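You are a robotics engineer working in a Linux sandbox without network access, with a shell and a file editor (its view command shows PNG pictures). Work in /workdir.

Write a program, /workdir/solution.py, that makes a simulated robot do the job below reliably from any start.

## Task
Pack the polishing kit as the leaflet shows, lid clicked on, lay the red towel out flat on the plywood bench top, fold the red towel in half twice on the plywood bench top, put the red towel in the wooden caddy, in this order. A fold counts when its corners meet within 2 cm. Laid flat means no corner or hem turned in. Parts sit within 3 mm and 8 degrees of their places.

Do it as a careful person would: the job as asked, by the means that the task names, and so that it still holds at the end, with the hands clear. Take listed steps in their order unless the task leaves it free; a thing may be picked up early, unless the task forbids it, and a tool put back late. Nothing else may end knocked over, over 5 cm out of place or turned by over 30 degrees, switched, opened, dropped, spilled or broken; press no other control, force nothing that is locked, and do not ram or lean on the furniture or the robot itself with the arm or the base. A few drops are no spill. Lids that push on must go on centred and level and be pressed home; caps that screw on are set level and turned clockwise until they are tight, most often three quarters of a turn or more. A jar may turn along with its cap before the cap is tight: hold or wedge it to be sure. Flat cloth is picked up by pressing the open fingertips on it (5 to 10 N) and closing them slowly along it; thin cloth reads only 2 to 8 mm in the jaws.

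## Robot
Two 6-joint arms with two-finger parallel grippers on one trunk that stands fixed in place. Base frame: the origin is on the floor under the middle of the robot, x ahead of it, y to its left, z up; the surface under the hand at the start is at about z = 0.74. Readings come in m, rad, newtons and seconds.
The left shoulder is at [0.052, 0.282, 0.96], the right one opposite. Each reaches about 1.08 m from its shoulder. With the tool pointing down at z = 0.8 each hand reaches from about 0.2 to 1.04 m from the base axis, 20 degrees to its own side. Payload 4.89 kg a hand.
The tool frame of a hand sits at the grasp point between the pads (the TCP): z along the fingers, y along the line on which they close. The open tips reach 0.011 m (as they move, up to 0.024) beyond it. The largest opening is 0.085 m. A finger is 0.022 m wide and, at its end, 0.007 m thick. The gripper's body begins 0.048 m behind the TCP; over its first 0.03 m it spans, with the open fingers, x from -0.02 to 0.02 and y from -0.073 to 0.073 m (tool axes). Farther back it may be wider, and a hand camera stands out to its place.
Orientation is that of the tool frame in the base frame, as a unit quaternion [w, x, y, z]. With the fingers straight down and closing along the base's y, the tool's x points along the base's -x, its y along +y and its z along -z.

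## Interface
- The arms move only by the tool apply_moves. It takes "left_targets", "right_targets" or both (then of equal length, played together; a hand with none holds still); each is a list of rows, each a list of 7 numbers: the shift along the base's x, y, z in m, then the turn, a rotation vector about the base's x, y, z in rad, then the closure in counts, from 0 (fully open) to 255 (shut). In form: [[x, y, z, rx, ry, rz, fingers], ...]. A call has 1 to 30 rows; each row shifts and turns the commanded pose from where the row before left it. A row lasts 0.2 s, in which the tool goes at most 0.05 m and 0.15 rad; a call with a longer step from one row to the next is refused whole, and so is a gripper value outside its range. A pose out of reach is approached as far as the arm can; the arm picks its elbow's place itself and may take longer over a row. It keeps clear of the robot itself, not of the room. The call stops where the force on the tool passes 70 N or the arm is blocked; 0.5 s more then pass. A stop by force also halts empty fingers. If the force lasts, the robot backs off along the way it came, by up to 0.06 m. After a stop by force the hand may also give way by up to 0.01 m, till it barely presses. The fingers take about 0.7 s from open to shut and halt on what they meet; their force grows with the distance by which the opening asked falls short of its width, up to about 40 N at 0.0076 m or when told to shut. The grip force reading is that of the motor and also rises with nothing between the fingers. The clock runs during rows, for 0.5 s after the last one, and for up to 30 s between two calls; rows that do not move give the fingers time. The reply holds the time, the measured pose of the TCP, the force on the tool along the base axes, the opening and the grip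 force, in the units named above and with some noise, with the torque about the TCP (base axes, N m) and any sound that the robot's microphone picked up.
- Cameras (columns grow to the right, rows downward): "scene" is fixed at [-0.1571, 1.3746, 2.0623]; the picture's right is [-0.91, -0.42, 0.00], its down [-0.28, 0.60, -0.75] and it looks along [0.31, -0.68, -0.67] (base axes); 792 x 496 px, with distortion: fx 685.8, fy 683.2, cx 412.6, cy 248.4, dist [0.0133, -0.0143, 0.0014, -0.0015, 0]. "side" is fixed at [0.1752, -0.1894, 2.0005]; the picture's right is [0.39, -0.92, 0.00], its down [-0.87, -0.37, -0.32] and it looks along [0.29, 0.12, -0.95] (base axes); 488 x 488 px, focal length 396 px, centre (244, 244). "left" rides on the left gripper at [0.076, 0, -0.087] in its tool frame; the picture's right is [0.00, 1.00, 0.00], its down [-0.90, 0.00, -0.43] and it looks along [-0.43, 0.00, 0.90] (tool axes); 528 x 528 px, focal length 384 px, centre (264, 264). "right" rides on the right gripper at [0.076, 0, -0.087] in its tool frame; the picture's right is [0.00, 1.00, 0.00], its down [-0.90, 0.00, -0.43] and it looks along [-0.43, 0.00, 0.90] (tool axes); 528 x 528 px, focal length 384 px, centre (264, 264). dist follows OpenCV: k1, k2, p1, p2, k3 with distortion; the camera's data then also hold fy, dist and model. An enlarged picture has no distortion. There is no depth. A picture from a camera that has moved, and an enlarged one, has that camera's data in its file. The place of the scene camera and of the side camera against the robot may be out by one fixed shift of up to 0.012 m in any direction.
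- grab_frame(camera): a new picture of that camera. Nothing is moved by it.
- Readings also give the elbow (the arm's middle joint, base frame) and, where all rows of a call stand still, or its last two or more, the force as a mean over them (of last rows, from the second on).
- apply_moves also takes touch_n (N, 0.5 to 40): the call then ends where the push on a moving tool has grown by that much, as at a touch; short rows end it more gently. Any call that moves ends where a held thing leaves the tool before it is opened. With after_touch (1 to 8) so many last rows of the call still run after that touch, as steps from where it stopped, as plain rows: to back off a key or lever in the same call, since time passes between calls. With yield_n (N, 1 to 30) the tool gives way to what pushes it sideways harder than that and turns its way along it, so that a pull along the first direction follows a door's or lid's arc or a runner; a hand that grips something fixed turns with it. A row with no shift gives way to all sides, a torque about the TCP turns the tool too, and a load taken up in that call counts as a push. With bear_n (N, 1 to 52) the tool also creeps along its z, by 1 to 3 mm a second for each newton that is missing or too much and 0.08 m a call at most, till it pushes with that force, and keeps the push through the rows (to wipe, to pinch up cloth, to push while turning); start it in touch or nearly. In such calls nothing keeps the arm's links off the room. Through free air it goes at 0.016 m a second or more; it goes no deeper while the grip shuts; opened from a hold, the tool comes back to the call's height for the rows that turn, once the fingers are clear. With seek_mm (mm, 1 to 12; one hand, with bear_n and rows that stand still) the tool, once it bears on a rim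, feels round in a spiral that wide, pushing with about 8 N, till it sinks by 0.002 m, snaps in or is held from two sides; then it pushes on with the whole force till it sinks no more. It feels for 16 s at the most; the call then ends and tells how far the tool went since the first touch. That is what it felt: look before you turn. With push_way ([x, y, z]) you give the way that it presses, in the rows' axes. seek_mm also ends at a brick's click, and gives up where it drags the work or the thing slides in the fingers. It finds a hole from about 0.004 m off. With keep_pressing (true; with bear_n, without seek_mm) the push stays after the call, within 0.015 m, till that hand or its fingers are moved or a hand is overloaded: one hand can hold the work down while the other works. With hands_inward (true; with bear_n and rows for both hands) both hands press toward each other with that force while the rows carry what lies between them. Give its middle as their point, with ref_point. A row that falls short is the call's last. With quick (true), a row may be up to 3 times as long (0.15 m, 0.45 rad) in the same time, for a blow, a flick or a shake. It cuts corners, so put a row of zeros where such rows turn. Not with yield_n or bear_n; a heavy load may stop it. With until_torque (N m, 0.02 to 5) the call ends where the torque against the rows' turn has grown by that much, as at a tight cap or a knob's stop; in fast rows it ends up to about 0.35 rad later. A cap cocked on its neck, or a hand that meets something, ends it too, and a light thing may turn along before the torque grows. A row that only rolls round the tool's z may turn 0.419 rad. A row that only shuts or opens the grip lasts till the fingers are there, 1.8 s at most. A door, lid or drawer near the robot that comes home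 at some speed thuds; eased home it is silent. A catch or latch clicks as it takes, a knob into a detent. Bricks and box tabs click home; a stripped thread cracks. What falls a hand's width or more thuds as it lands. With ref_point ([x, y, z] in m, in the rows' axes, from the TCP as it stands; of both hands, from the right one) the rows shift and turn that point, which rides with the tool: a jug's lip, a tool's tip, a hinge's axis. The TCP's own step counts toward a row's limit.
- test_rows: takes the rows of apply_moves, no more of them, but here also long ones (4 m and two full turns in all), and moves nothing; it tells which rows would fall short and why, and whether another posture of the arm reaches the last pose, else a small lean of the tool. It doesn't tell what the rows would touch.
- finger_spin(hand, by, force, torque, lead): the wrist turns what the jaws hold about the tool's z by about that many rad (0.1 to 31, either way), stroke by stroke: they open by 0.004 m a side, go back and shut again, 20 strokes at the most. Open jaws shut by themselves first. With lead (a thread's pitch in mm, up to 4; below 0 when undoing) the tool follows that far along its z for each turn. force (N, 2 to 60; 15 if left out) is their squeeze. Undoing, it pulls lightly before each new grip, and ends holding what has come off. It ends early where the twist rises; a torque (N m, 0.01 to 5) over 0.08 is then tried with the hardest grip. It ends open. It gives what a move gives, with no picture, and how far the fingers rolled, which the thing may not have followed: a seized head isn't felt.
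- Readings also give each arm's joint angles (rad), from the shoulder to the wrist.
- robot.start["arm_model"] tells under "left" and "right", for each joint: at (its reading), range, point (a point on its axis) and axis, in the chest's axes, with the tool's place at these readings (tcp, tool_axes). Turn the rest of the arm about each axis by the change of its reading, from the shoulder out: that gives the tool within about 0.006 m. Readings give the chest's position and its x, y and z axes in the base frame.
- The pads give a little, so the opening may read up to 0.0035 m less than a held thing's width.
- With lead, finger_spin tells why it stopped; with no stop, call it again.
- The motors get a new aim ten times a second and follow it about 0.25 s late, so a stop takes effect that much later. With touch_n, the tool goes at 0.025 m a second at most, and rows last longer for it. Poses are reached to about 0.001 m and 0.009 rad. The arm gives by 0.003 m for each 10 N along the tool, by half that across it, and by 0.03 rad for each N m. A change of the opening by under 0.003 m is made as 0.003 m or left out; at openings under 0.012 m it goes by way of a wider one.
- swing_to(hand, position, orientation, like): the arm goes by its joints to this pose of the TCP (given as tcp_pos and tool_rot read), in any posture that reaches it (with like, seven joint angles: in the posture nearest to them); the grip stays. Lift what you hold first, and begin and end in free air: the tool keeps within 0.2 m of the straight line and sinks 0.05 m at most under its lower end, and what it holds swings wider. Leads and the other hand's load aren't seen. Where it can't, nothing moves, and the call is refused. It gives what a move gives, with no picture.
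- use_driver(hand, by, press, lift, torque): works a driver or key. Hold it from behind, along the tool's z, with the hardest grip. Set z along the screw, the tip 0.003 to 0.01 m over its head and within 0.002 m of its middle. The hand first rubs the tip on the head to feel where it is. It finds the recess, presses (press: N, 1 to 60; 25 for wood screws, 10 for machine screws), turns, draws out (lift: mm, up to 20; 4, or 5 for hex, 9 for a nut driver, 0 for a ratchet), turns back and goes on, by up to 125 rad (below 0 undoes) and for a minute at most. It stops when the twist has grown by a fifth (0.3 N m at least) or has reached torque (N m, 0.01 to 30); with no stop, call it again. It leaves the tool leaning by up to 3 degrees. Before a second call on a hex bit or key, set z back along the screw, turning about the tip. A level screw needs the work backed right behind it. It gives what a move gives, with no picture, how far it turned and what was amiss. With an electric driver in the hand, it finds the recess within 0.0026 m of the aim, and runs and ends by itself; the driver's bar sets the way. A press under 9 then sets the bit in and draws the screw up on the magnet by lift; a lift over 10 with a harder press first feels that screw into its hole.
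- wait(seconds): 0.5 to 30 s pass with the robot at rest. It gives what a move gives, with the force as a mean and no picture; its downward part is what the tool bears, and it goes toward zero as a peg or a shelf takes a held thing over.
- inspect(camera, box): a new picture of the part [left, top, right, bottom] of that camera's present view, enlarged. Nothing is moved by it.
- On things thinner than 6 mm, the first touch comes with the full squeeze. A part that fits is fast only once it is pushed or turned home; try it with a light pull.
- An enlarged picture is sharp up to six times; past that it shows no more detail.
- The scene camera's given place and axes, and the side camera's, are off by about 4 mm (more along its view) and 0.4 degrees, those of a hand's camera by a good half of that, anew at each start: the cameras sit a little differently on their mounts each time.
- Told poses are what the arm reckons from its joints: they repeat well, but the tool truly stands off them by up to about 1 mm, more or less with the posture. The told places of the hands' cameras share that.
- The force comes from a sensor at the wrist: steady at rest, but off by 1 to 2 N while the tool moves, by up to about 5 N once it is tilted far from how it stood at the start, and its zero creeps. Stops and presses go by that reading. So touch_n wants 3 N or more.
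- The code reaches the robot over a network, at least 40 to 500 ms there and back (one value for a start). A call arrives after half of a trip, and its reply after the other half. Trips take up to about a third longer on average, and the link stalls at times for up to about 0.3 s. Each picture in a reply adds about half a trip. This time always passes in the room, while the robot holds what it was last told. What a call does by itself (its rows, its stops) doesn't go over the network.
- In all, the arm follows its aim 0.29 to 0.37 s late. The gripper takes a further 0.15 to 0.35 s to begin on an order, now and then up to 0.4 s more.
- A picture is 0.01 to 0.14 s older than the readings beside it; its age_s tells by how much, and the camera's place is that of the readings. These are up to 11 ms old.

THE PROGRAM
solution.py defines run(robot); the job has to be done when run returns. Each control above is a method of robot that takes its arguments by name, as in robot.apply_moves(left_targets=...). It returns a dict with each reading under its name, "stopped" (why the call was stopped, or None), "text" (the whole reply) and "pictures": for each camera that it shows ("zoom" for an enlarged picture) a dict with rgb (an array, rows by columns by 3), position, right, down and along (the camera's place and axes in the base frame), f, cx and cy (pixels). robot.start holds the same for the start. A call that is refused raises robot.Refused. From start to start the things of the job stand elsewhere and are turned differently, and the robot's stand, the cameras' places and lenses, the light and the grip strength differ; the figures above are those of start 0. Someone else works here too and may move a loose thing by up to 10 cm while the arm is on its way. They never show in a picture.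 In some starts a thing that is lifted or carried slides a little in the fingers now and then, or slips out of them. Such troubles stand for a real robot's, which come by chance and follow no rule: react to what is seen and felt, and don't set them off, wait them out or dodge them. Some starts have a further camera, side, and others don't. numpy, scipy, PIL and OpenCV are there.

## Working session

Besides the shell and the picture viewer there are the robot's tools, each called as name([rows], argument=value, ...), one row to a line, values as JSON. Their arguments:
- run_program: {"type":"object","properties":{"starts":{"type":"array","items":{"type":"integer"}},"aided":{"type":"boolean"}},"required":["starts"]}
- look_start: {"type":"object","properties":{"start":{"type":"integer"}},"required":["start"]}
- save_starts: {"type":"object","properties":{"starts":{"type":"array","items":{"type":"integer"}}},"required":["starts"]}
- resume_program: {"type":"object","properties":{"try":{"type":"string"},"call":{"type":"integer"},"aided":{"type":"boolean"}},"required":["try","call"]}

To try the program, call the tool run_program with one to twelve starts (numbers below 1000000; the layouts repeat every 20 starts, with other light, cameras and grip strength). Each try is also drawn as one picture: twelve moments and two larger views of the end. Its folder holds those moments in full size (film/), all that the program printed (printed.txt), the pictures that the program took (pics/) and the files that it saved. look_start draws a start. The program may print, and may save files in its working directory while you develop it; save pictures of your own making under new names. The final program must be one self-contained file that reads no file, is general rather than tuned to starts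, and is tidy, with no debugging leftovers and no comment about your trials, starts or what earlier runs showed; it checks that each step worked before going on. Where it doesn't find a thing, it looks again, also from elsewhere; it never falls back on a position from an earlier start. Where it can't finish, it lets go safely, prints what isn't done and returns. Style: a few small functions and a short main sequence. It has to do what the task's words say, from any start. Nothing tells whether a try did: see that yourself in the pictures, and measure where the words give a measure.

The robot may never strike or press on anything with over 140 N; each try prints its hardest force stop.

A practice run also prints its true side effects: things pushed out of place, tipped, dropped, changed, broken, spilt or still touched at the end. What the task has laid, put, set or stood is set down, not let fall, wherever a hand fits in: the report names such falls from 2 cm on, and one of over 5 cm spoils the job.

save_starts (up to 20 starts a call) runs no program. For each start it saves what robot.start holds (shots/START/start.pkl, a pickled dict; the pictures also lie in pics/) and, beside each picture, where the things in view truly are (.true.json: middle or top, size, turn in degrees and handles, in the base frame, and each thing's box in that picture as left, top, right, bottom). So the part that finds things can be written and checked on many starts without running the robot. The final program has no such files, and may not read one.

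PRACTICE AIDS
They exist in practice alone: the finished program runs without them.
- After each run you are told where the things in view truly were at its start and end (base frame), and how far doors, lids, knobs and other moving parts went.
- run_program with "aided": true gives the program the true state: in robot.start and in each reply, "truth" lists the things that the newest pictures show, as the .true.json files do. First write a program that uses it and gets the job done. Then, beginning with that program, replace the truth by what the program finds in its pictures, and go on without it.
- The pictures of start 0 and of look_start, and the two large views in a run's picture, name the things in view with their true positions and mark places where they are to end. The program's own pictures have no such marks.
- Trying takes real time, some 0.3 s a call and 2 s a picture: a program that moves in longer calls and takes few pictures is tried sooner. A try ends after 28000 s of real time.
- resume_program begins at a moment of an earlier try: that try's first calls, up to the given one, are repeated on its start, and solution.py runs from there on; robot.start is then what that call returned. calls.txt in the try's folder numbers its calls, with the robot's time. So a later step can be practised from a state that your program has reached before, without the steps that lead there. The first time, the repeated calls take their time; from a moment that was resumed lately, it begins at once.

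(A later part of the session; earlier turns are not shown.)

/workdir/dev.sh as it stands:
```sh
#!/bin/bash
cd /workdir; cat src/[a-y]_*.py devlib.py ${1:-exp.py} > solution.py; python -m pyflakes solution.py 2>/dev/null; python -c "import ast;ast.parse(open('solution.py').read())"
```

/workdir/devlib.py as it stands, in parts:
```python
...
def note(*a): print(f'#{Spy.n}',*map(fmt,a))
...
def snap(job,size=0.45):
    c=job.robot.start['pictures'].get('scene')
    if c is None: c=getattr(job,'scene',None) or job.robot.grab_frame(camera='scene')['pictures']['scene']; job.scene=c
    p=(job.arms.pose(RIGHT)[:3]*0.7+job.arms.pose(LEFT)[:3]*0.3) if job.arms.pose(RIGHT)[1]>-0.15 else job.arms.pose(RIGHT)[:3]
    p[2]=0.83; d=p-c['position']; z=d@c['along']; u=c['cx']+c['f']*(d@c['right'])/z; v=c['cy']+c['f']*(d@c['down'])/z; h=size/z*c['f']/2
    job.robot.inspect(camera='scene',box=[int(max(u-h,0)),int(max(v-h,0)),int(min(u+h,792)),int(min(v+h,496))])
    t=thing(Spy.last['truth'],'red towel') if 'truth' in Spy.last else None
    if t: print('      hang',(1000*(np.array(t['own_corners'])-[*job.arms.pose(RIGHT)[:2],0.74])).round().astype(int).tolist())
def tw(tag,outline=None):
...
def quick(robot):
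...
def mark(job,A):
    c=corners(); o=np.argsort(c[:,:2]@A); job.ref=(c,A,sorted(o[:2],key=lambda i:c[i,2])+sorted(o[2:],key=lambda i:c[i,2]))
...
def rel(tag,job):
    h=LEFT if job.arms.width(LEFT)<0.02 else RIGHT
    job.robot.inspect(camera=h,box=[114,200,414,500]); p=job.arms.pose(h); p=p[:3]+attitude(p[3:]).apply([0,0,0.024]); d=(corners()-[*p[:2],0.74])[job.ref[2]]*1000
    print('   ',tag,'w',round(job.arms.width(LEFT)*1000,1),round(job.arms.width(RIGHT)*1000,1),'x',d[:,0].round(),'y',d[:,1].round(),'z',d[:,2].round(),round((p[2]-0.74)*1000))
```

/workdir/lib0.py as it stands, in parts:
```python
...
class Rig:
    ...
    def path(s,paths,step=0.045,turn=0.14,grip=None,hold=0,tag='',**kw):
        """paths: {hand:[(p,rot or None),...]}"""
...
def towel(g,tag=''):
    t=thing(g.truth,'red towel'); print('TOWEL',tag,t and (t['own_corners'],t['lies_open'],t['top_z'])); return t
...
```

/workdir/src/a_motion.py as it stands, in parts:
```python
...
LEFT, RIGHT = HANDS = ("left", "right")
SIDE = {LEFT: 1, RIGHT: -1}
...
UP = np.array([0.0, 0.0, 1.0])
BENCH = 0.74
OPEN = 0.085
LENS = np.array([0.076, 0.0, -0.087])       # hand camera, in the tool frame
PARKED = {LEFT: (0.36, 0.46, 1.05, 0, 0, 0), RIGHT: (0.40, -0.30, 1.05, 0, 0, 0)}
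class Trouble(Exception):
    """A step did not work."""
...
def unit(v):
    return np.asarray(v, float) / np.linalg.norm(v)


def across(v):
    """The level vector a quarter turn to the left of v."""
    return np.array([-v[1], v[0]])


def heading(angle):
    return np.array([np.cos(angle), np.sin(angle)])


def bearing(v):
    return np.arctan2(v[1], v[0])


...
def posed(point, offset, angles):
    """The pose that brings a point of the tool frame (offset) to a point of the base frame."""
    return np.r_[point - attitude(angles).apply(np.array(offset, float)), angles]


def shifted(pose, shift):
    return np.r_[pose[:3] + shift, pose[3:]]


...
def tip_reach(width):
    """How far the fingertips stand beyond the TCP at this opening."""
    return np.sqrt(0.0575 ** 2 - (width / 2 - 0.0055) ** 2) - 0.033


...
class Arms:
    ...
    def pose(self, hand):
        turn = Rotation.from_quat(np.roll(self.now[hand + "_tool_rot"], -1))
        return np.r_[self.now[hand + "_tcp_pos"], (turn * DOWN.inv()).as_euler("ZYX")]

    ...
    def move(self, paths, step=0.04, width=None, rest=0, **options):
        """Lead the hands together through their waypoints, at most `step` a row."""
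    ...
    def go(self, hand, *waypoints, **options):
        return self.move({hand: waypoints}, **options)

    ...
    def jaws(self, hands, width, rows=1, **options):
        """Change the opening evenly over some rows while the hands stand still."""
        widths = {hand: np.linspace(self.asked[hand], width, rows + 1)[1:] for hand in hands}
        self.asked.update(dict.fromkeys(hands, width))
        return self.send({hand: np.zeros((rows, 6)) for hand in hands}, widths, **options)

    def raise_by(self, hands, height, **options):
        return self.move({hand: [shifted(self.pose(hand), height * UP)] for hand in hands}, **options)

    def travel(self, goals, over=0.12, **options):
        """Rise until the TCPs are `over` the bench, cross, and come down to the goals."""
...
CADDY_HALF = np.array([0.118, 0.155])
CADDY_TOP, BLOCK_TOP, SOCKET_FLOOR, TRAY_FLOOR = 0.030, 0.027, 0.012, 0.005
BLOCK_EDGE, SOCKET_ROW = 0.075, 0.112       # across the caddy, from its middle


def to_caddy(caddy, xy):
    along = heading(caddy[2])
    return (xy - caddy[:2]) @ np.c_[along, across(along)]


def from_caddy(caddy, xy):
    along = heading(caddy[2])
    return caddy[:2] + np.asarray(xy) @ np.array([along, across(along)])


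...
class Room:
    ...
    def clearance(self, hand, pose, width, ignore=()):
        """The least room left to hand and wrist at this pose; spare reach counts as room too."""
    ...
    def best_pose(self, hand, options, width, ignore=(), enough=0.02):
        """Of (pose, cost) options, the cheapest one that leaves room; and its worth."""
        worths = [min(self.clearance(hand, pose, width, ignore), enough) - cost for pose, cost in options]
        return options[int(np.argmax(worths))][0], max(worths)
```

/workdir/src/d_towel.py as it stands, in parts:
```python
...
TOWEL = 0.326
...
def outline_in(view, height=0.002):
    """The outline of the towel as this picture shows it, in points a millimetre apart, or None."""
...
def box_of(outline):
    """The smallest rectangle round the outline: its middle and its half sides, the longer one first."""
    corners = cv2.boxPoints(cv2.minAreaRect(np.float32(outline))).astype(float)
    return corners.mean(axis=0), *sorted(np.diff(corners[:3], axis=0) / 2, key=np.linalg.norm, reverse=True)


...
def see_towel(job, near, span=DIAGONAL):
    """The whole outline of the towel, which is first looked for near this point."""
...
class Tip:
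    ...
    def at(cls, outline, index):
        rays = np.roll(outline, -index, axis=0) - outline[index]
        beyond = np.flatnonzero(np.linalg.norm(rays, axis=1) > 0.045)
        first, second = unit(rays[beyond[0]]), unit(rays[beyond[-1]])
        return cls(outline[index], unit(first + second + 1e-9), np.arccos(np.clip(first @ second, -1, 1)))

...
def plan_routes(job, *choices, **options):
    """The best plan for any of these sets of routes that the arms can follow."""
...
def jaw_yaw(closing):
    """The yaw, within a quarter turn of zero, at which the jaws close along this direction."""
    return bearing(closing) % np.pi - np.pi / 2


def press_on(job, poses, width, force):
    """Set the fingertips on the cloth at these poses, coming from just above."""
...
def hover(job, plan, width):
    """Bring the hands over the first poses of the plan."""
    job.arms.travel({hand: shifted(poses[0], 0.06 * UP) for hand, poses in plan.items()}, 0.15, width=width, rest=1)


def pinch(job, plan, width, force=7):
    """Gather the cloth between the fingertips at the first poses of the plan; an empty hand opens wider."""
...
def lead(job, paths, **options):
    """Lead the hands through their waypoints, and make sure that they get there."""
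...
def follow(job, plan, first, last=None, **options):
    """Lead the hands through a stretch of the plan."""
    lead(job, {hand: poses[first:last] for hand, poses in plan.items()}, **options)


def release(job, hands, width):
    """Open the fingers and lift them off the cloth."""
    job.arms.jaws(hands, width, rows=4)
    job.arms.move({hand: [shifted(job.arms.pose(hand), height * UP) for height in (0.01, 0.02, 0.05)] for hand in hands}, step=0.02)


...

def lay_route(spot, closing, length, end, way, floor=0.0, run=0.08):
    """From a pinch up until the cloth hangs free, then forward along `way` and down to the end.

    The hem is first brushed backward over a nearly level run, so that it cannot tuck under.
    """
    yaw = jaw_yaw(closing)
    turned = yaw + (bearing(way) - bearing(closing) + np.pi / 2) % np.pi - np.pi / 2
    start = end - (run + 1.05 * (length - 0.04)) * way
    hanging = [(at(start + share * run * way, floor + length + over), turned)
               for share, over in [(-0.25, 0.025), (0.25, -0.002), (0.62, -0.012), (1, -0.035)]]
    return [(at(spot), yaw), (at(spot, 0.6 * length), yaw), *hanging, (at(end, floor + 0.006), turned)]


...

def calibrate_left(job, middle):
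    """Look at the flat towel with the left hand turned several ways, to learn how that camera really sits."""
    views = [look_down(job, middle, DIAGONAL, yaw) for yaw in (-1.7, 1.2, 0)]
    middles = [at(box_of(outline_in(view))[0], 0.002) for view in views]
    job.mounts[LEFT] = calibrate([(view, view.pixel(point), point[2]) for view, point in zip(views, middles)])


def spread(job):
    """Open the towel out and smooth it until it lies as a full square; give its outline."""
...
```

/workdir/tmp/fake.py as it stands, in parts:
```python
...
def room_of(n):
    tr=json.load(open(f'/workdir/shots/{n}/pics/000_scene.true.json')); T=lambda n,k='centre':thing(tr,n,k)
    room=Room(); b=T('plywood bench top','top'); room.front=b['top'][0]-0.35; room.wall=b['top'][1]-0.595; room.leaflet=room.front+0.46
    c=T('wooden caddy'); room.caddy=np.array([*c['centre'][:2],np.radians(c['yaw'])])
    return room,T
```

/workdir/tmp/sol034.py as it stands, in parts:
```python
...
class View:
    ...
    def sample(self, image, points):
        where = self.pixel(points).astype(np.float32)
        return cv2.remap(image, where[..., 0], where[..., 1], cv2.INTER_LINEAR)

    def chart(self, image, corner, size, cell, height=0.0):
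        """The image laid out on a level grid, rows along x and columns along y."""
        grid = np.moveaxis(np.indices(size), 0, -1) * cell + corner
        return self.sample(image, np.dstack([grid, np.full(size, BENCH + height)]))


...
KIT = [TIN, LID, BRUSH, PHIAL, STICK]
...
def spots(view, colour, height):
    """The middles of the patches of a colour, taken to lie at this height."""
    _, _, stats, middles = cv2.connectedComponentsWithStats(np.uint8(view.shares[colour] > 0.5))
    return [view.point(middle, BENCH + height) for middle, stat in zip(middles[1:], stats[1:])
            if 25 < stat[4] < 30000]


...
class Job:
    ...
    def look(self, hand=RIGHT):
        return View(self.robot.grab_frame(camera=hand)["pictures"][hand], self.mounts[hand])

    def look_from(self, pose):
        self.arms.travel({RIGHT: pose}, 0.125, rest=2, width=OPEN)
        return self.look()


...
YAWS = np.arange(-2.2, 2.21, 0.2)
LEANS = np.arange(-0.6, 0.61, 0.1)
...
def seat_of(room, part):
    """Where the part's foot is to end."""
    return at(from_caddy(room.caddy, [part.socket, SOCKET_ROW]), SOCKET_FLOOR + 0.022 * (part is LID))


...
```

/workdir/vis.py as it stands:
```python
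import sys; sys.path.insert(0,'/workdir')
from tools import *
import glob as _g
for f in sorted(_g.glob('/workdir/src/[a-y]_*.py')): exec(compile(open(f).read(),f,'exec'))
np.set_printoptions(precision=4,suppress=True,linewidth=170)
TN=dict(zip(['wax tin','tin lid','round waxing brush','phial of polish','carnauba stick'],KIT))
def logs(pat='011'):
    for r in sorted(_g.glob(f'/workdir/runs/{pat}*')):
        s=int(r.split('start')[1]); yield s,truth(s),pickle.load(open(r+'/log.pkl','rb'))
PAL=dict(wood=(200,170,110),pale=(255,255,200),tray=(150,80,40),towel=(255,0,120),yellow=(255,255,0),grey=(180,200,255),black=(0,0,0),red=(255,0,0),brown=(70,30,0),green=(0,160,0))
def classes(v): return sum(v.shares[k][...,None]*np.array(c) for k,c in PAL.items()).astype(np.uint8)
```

```bash
cd /workdir; cp src/e_fold.py tmp/e_fold_036.py; cat > src/e_fold.py <<'E'
# ---------------------------------------------------------------- folding

OVERHANG = 0.023
LAYER = 0.0012                              # what one layer of cloth reads in the jaws
AHEAD, ASIDE = np.eye(2)


def corners_of(outline):
    """The corners of a four-sided outline that lies about square to the bench: [near, far][right, left]."""
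    middle, *halves = box_of(outline)
    ahead, aside = sorted(halves, key=lambda half: -abs(unit(half)[0]))
    axes = np.array([ahead * np.sign(ahead[0]), aside * np.sign(aside[1])])
    local = (outline - middle) @ np.linalg.inv(axes)
    sides = [[np.polyfit(*local[(sign * local[:, axis] > 0.6) & (abs(local[:, 1 - axis]) < 0.8)][:, [1 - axis, axis]].T, 1)
              for sign in (-1, 1)] for axis in (0, 1)]
    return middle + np.array([[np.linalg.solve([[1, -end[0]], [-side[0], 1]], [end[1], side[1]])
                               for side in sides[1]] for end in sides[0]]) @ axes


def lanes(ends, inset):
    """For each hand, the point of a side (right end, left end) that lies this far in from its end."""
    way = inset * unit(ends[1] - ends[0])
    return {LEFT: ends[1] - way, RIGHT: ends[0] + way}


def find_front(view, outline, guess):
    """The x of the bench's near edge on both sides of the towel."""
    cell, corner = 0.0005, np.array([guess - 0.03, outline[:, 1].min() - 0.05])
    size = (120, int((np.ptp(outline[:, 1]) + 0.1) / cell))
    warmth = view.chart(view.tint[..., 1] + view.tint[..., 2], corner, size, cell)
    profile = np.median(np.c_[warmth[:, :80], warmth[:, -80:]], axis=1)
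    return corner[0] + cell * ndimage.gaussian_filter1d(np.exp(profile), 2, order=1).argmax()


def tilted(point, yaw, lean, tilt, width=0.0):
    """The pose with the fingertips about this point and the hand then tipped to point forward."""
    turn = Rotation.from_rotvec([0, -tilt, 0]) * Rotation.from_euler("ZY", (yaw, lean))
    return posed(point, (0, 0, tip_reach(width)), turn.as_euler("ZYX"))


def folding_lane(room):
    """The y at which both hands can work on the towel, clear of the caddy."""
    corners = from_caddy(room.caddy, CADDY_HALF * list(product((-1, 1), repeat=2)))
    return max(0.25 * (room.front - 0.34), corners[:, 1].max() + 0.16)


def fold_once(job, outline, y):
    """Lift the flat towel by its middle line and lay it down doubled, lengthwise from the bench's edge."""
    middle, *halves = box_of(outline)
    line = max((*halves, *-np.array(halves)), key=lambda half: half @ heading(0.5))
    half = np.linalg.norm(line) - 0.02
    home = np.array([job.room.front + 0.18, y - 0.065])
    plan = plan_routes(job, {hand: lay_route(middle + SIDE[hand] * half * unit(line), across(line),
                                             home + SIDE[hand] * half * AHEAD, -ASIDE) for hand in HANDS})
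    pinch(job, plan, 0.04)
    note('pinch1', np.array([job.arms.width(h) for h in HANDS]))
    follow(job, plan, 1, -4, step=0.02, rest=4)
    follow(job, plan, -4, step=0.012)
    release(job, HANDS, 0.04)


def shove(job, spot, goal, turn):
    """Slide and turn the towel under the open fingertips of the left hand."""
    arms, force = job.arms, 8
    start, end = [posed(at(xy, 0.006), (0, 0, tip_reach(OPEN)), (yaw, 0, 0))
                  for xy, yaw in [(spot, -turn / 2), (goal, turn / 2)]]
    hover(job, {LEFT: [start]}, OPEN)
    press_on(job, {LEFT: start}, OPEN, force)
    end[2] = arms.pose(LEFT)[2]
    arms.go(LEFT, end, step=0.008, bear_n=force, push_way=[0, 0, -1])
    arms.raise_by([LEFT], 0.04, step=0.02)


def slide_out(job, corners):
    """Slide the towel until its near side stands out over the bench's edge; give its corners."""
    hem = job.room.front - OVERHANG
    for _ in range(4):
        near, far = corners
        if np.abs(near[:, 0] - hem - 0.002).max() < 0.005:
            return corners
        side, length = unit(near[1] - near[0]), (far - near)[:, 0].mean()
        spot = near.mean(axis=0) - 0.065 * across(side)
        shove(job, spot, (hem + 0.065, spot[1]), np.arcsin(side[0]))
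        outline = see_towel(job, (hem + length / 2, spot[1]), length + 0.04)
        corners = corners_of(outline)
        tw('slid', outline); note('overhang', job.room.front - corners[0, :, 0])
    raise Trouble("the towel does not slide to the bench's edge")


def take_hem(job, spots, angles, layers):
    """Scoop up the hem that stands out over the bench's edge and grip it by its faces; give the hands' tilt."""
    arms = job.arms

    def poses(stations):
        """Stations of the lower fingertip: how far back from the edge, how high, the opening and the tilt."""
        return {hand: [tilted(at((job.room.front - back + width / 2 * np.cos(tilt), spot[1]),
                                 height + width / 2 * np.sin(tilt)), *angles[hand], tilt, width)
                       for back, height, width, tilt in stations] for hand, spot in spots.items()}

    arms.travel({hand: path[0] for hand, path in poses([(0, 0.07, OPEN, 0)]).items()}, 0.1, width=OPEN)
    for tilt in (1.0, 0.9, 0.8, 0.7, 0.6, 0.5)[CAP:]:
        low = max(0.016 - OPEN * np.sin(tilt), -0.04)
        under = poses([(0.033, 0.03, OPEN, tilt), (0.033, low, OPEN, tilt), (0.005, low, OPEN, tilt)])
        if arms.reaches(under):
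            break
    lead(job, under, step=0.015, rest=1)
    for back, height, opening in [(0.011, -0.013, 0.06), (0.005, 0.004, 0.03), (0.004, 0.004, 0.012), (0.004, 0.004, 0)]:
        for _ in range(3):
            if arms.move(poses([(back, height, opening, tilt)]), step=0.006, width=opening):
                break
    rel('shut %.1f' % tilt, job)
    if all(0.6 * layers * LAYER < arms.width(hand) < layers * LAYER + 0.0025 for hand in spots):
        return tilt
    arms.jaws(list(spots), 0.03, rows=2)
    arms.move(poses([(0.04, 0.03, 0.03, tilt), (0.04, 0.08, 0.03, 0)]), step=0.012)
    raise Trouble("the hem does not lie flat between the fingers")


def cloth_ends(view, inside, way):
    """Where the towel ends on the way from a point inside it."""
    points = inside + np.arange(0, 0.08, 0.0005)[:, None, None] * way + np.linspace(-0.005, 0.005, 11)[:, None] * across(way)
    cover = view.sample(view.shares["towel"], np.dstack([points, np.full(points.shape[:2], BENCH + 0.003)])).mean(axis=1) > 0.5
    if not cover[0] or cover[-1]:
        raise Trouble("the far end of the towel is not where it was")
    return inside + 0.0005 * cover.sum() * way


def fold_again(job, corners):
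    """Carry the near end of the doubled towel over onto the far one."""
    arms, room = job.arms, job.room
    near, far = slide_out(job, corners)
    starts = {hand: np.array([room.front - 0.004, spot[1]]) for hand, spot in lanes(near, 0.02).items()}
    goals = lanes(far - 0.007 * AHEAD, 0.02)
    angles = {hand: (-SIDE[hand] * np.pi / 2, -0.3) for hand in HANDS}
    tilt = take_hem(job, starts, angles, 2)
    back = next((tilt for tilt in (-0.3, -0.15) if all(
        room.clearance(hand, tilted(at(goals[hand] - 0.04 * AHEAD, 0.012), *angles[hand], tilt), 0.02) > 0 for hand in HANDS)), 0)

    def arc(stations):
        """Stations of the fingertips: share of the way, share of the greatest height, and tilt."""
        paths = {}
        for hand, start in starts.items():
            held = TOWEL - np.linalg.norm(goals[hand] - start)
            way, top = goals[hand] - (held + 0.007) * AHEAD - start, TOWEL / 2 - held - 0.028
            paths[hand] = [tilted(at(start + share * way, 0.014 + height * top), *angles[hand], tilt)
                           for share, height, tilt in stations]
        return paths

    lead(job, arc([(0.02, 0.1, tilt), (0.4, 0.92, 0.2), (0.5, 1, 0), (0.6, 0.92, 0), (0.82, 0.42, back)]), step=0.012, rest=2)
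    view, before = job.look(LEFT), goals
    ends = [cloth_ends(view, goals[LEFT] - 0.04 * AHEAD - aside * ASIDE, AHEAD) for aside in (0.01, 0.07)]
    goal = np.array([ends[0][0], cloth_ends(view, ends[0] - 0.02 * (AHEAD + ASIDE), ASIDE)[1] - 0.02])
    goals = {LEFT: goal, RIGHT: goal + unit(ends[1] - ends[0]) * (starts[LEFT] - starts[RIGHT])[1]}
    note('far', *[goals[h] - before[h] for h in HANDS])
    lead(job, arc([(0.96, 0.1, back), (1, 0, back)]), step=0.012, rest=1)
    sweep_off(job, HANDS, AHEAD)


def sweep_off(job, hands, way):
    """Let go of a hem, moving on so that it falls forward."""
    arms = job.arms
    arms.jaws(hands, 0.014, rows=2)
    arms.move({hand: [shifted(arms.pose(hand), np.r_[0.013 * way, 0.013])] for hand in hands}, step=0.006, width=0.04)
    arms.move({hand: [shifted(arms.pose(hand), np.r_[0.01 * way, 0.04])] for hand in hands}, step=0.01)


# ---------------------------------------------------------------- stowing

SLING = 0.143                               # how far the folded towel hangs below the fingertips
OFF_CENTRE = 0.016                          # it is held this much nearer to its four corners


def plan_laying(job):
    """The right hand's yaw and lean for taking the folded towel, its poses for laying it, and their direction."""
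    room, options = job.room, []
    tray = from_caddy(room.caddy, TRAY)
    for quarter, lean, sense in product(range(-4, 5), LEANS, (-1, 1)):
        yaw = room.caddy[2] + quarter * np.pi / 2
        way = sense * across(heading(yaw))
        if abs(yaw) < 2.2 and way @ across(heading(room.caddy[2])) < 0.5:
            middle = tray - sense * OFF_CENTRE * heading(yaw)
            poses = [posed(at(middle + ahead * way, TRAY_FLOOR + height), (0, 0, tip_reach(0.0)), (yaw, lean, 0))
                     for ahead, height in [(-0.109, SLING + 0.04), (-0.094, SLING + 0.003), (-0.069, SLING - 0.008),
                                           (-0.044, SLING - 0.03), (0.016, 0.055), (0.056, 0.014)]]
            worth = (min(0.015, *(room.clearance(RIGHT, pose, 0.03) for pose in poses))
                     - 0.03 * abs(lean) - 0.002 * abs(yaw - sense * np.pi / 2))
            options.append((worth, (sense * np.pi / 2, lean), poses, way))
    for worth, angles, poses, way in sorted(options, key=lambda option: -option[0])[:8]:
        if job.arms.reaches({RIGHT: [shifted(poses[0], 0.07 * UP), *poses]}):
            note('stow', float(worth), way, poses[-1][3:])
            return angles, poses, way
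    raise Trouble("the caddy's tray is out of reach")


def stow(job, corners):
    """Take the folded towel by its open side, which lies near, and lay it in the caddy's tray."""
    near, _ = slide_out(job, corners)
    job.arms.travel({LEFT: PARKED[LEFT]})
    angles, laying, way = plan_laying(job)
    spot = np.array([job.room.front - 0.004, near[:, 1].mean() - OFF_CENTRE])
    tilt = take_hem(job, {RIGHT: spot}, {RIGHT: angles}, 4)
    lead(job, {RIGHT: [tilted(at(spot + ahead * AHEAD, height), *angles, tilt) for ahead, height, tilt in
                       [(0.005, 0.025, tilt), (0.08, 0.12, 0.2), (0.12, SLING + 0.03, 0), (0.12, SLING + 0.11, 0)]]}, step=0.015)
    rel('hang', job)
    lead(job, {RIGHT: [shifted(laying[0], 0.07 * UP), laying[0]]}, step=0.02, rest=4); snap(job)
    lead(job, {RIGHT: laying[1:]}, step=0.012)
    sweep_off(job, [RIGHT], way)
E
python - <<'E'
s=open('src/d_towel.py').read()
a=s.index('def lay_route'); b=s.index('def calibrate_left')
s=s[:a]+'''def lay_route(spot, closing, end, way):
    """From a pinch on the towel's middle line up until it hangs free, then forward along `way` and down to the end.

    The hem is first brushed backward over a nearly level run, so that it cannot tuck under.
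    """
    yaw, length, run = jaw_yaw(closing), 0.155, 0.08
    turned = yaw + (bearing(way) - bearing(closing) + np.pi / 2) % np.pi - np.pi / 2
    start = end - (run + 1.05 * (length - 0.04)) * way
    hanging = [(at(start + share * run * way, length + over), turned)
               for share, over in [(-0.25, 0.025), (0.25, -0.002), (0.62, -0.012), (1, -0.035)]]
    return [(at(spot), yaw), (at(spot, 0.6 * length), yaw), *hanging, (at(end, 0.006), turned)]


'''+s[b:]
open('src/d_towel.py','w').write(s)
s=open('src/a_motion.py').read()
s=s.replace("BLOCK_EDGE, SOCKET_ROW = 0.075, 0.112       # across the caddy, from its middle\n","BLOCK_EDGE, SOCKET_ROW = 0.075, 0.112       # across the caddy, from its middle\nTRAY = (0.0, -0.037)\n")
open('src/a_motion.py','w').write(s)
E
cat > exp.py <<'E'
CAP=0
def again(job,step,near,span):
    for k in range(3):
        outline=see_towel(job,near,span)
        try: return step(job,corners_of(outline))
        except Trouble as t:
            print('Trying again:',t); near=box_of(outline)[0]
def run(robot):
    global CAP
    job=quick(robot); room=job.room; CAP=4 if room.front<0.5 else 0
    y=max(p[0][1] for p in room.places.values())+0.17
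    outline=spread(job); calibrate_left(job,box_of(outline)[0]); outline=see_towel(job,box_of(outline)[0]); tw('flat',outline)
    fold_once(job,outline,y)
    outline=see_towel(job,(room.front+0.16,y),0.36); tw('fold1',outline); mark(job,np.array([1.,0]))
    true=room.front; room.front=find_front(job.look(LEFT),outline,room.front); note('front',np.array([room.front-true]))
    again(job,fold_again,(room.front+0.16,y),0.36)
    outline=see_towel(job,(room.front+0.22,y),0.26); tw('fold2',outline)
    middle=box_of(outline)[0]; shove(job,middle,middle,np.pi); CAP=3 if room.front<0.5 else 0
    again(job,stow,middle,0.26)
    tray=from_caddy(room.caddy,(0,-0.037))
    view=job.look_from(room.best_pose(RIGHT,[(posed(at(tray),LENS+0.35*np.array([-0.22,0,0.975]),(yaw,lean,0)),0.03*abs(lean-0.2)+0.003*abs(yaw)) for yaw in YAWS for lean in LEANS],OPEN)[0])
    tw('tray',outline_in(view,0.008)); print(to_caddy(room.caddy,corners()[:,:2]).round(3).tolist())
E
./dev.sh
cat > tmp/chk3.py <<'E'
from tmp.fake import *
import vis
class J: pass
class A:
    def reaches(s,p): return True
plan_laying.__globals__['note']=lambda *a:print(*[np.round(x,3) if not isinstance(x,str) else x for x in a],end=' ')
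for n in range(20):
    room,T=room_of(n); room.places={p:(seat_of(room,p),UP) for p in KIT}; j=J(); j.room=room; j.arms=A()
    print(n,round(folding_lane(room),3),end=' '); a,p,w=plan_laying(j); print(np.round(a,2))
E
./py tmp/chk3.py
```

```text
0 -0.0 stow 0.015 [-0.995  0.105] [-1.676 -0.     0.   ] [-1.57 -0.  ]
1 0.025 stow 0.015 [-0.999  0.035] [-1.606 -0.     0.   ] [-1.57 -0.  ]
2 0.025 stow 0.012 [-0.995 -0.105] [1.676 0.1   0.   ] [1.57 0.1 ]
3 0.037 stow 0.012 [-0.978 -0.208] [1.78 0.1  0.  ] [1.57 0.1 ]
4 0.037 stow 0.003 [ 0.946 -0.326] [1.239 0.2   0.   ] [-1.57  0.2 ]
5 0.05 stow 0.012 [-0.035 -0.999] [-0.035 -0.     0.   ] [-1.57 -0.  ]
6 0.05 stow 0.012 [-0.035 -0.999] [-0.035 -0.     0.   ] [-1.57 -0.  ]
7 0.037 stow 0.015 [-1.     0.017] [-1.588 -0.     0.   ] [-1.57 -0.  ]
8 0.037 stow 0.011 [ 0.242 -0.97 ] [ 0.244 -0.     0.   ] [-1.57 -0.  ]
9 0.05 stow 0.006 [-0.99  -0.139] [1.71 0.3  0.  ] [1.57 0.3 ]
10 -0.0 stow 0.009 [-0.99  -0.139] [1.71 0.2  0.  ] [1.57 0.2 ]
11 0.025 stow 0.004 [ 0.857 -0.515] [1.03 0.2  0.  ] [-1.57  0.2 ]
12 0.037 stow 0.006 [ 0.982 -0.191] [1.379 0.1   0.   ] [-1.57  0.1 ]
13 0.037 stow 0.015 [-1. -0.] [-1.571 -0.     0.   ] [-1.57 -0.  ]
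14 -0.0 stow 0.012 [-0.438 -0.899] [-0.454 -0.     0.   ] [-1.57 -0.  ]
15 0.037 stow 0.015 [-0.974  0.225] [-1.798 -0.     0.   ] [-1.57 -0.  ]
16 0.015 stow 0.013 [-0.53  -0.848] [-0.559 -0.     0.   ] [-1.57 -0.  ]
17 0.025 stow 0.005 [-0.951 -0.309] [1.885 0.3   0.   ] [1.57 0.3 ]
18 0.05 stow 0.012 [-0.999 -0.052] [1.623 0.1   0.   ] [1.57 0.1 ]
19 0.025 stow 0.005 [-0.921 -0.391] [-1.169 -0.3    0.   ] [-1.57 -0.3 ]
```

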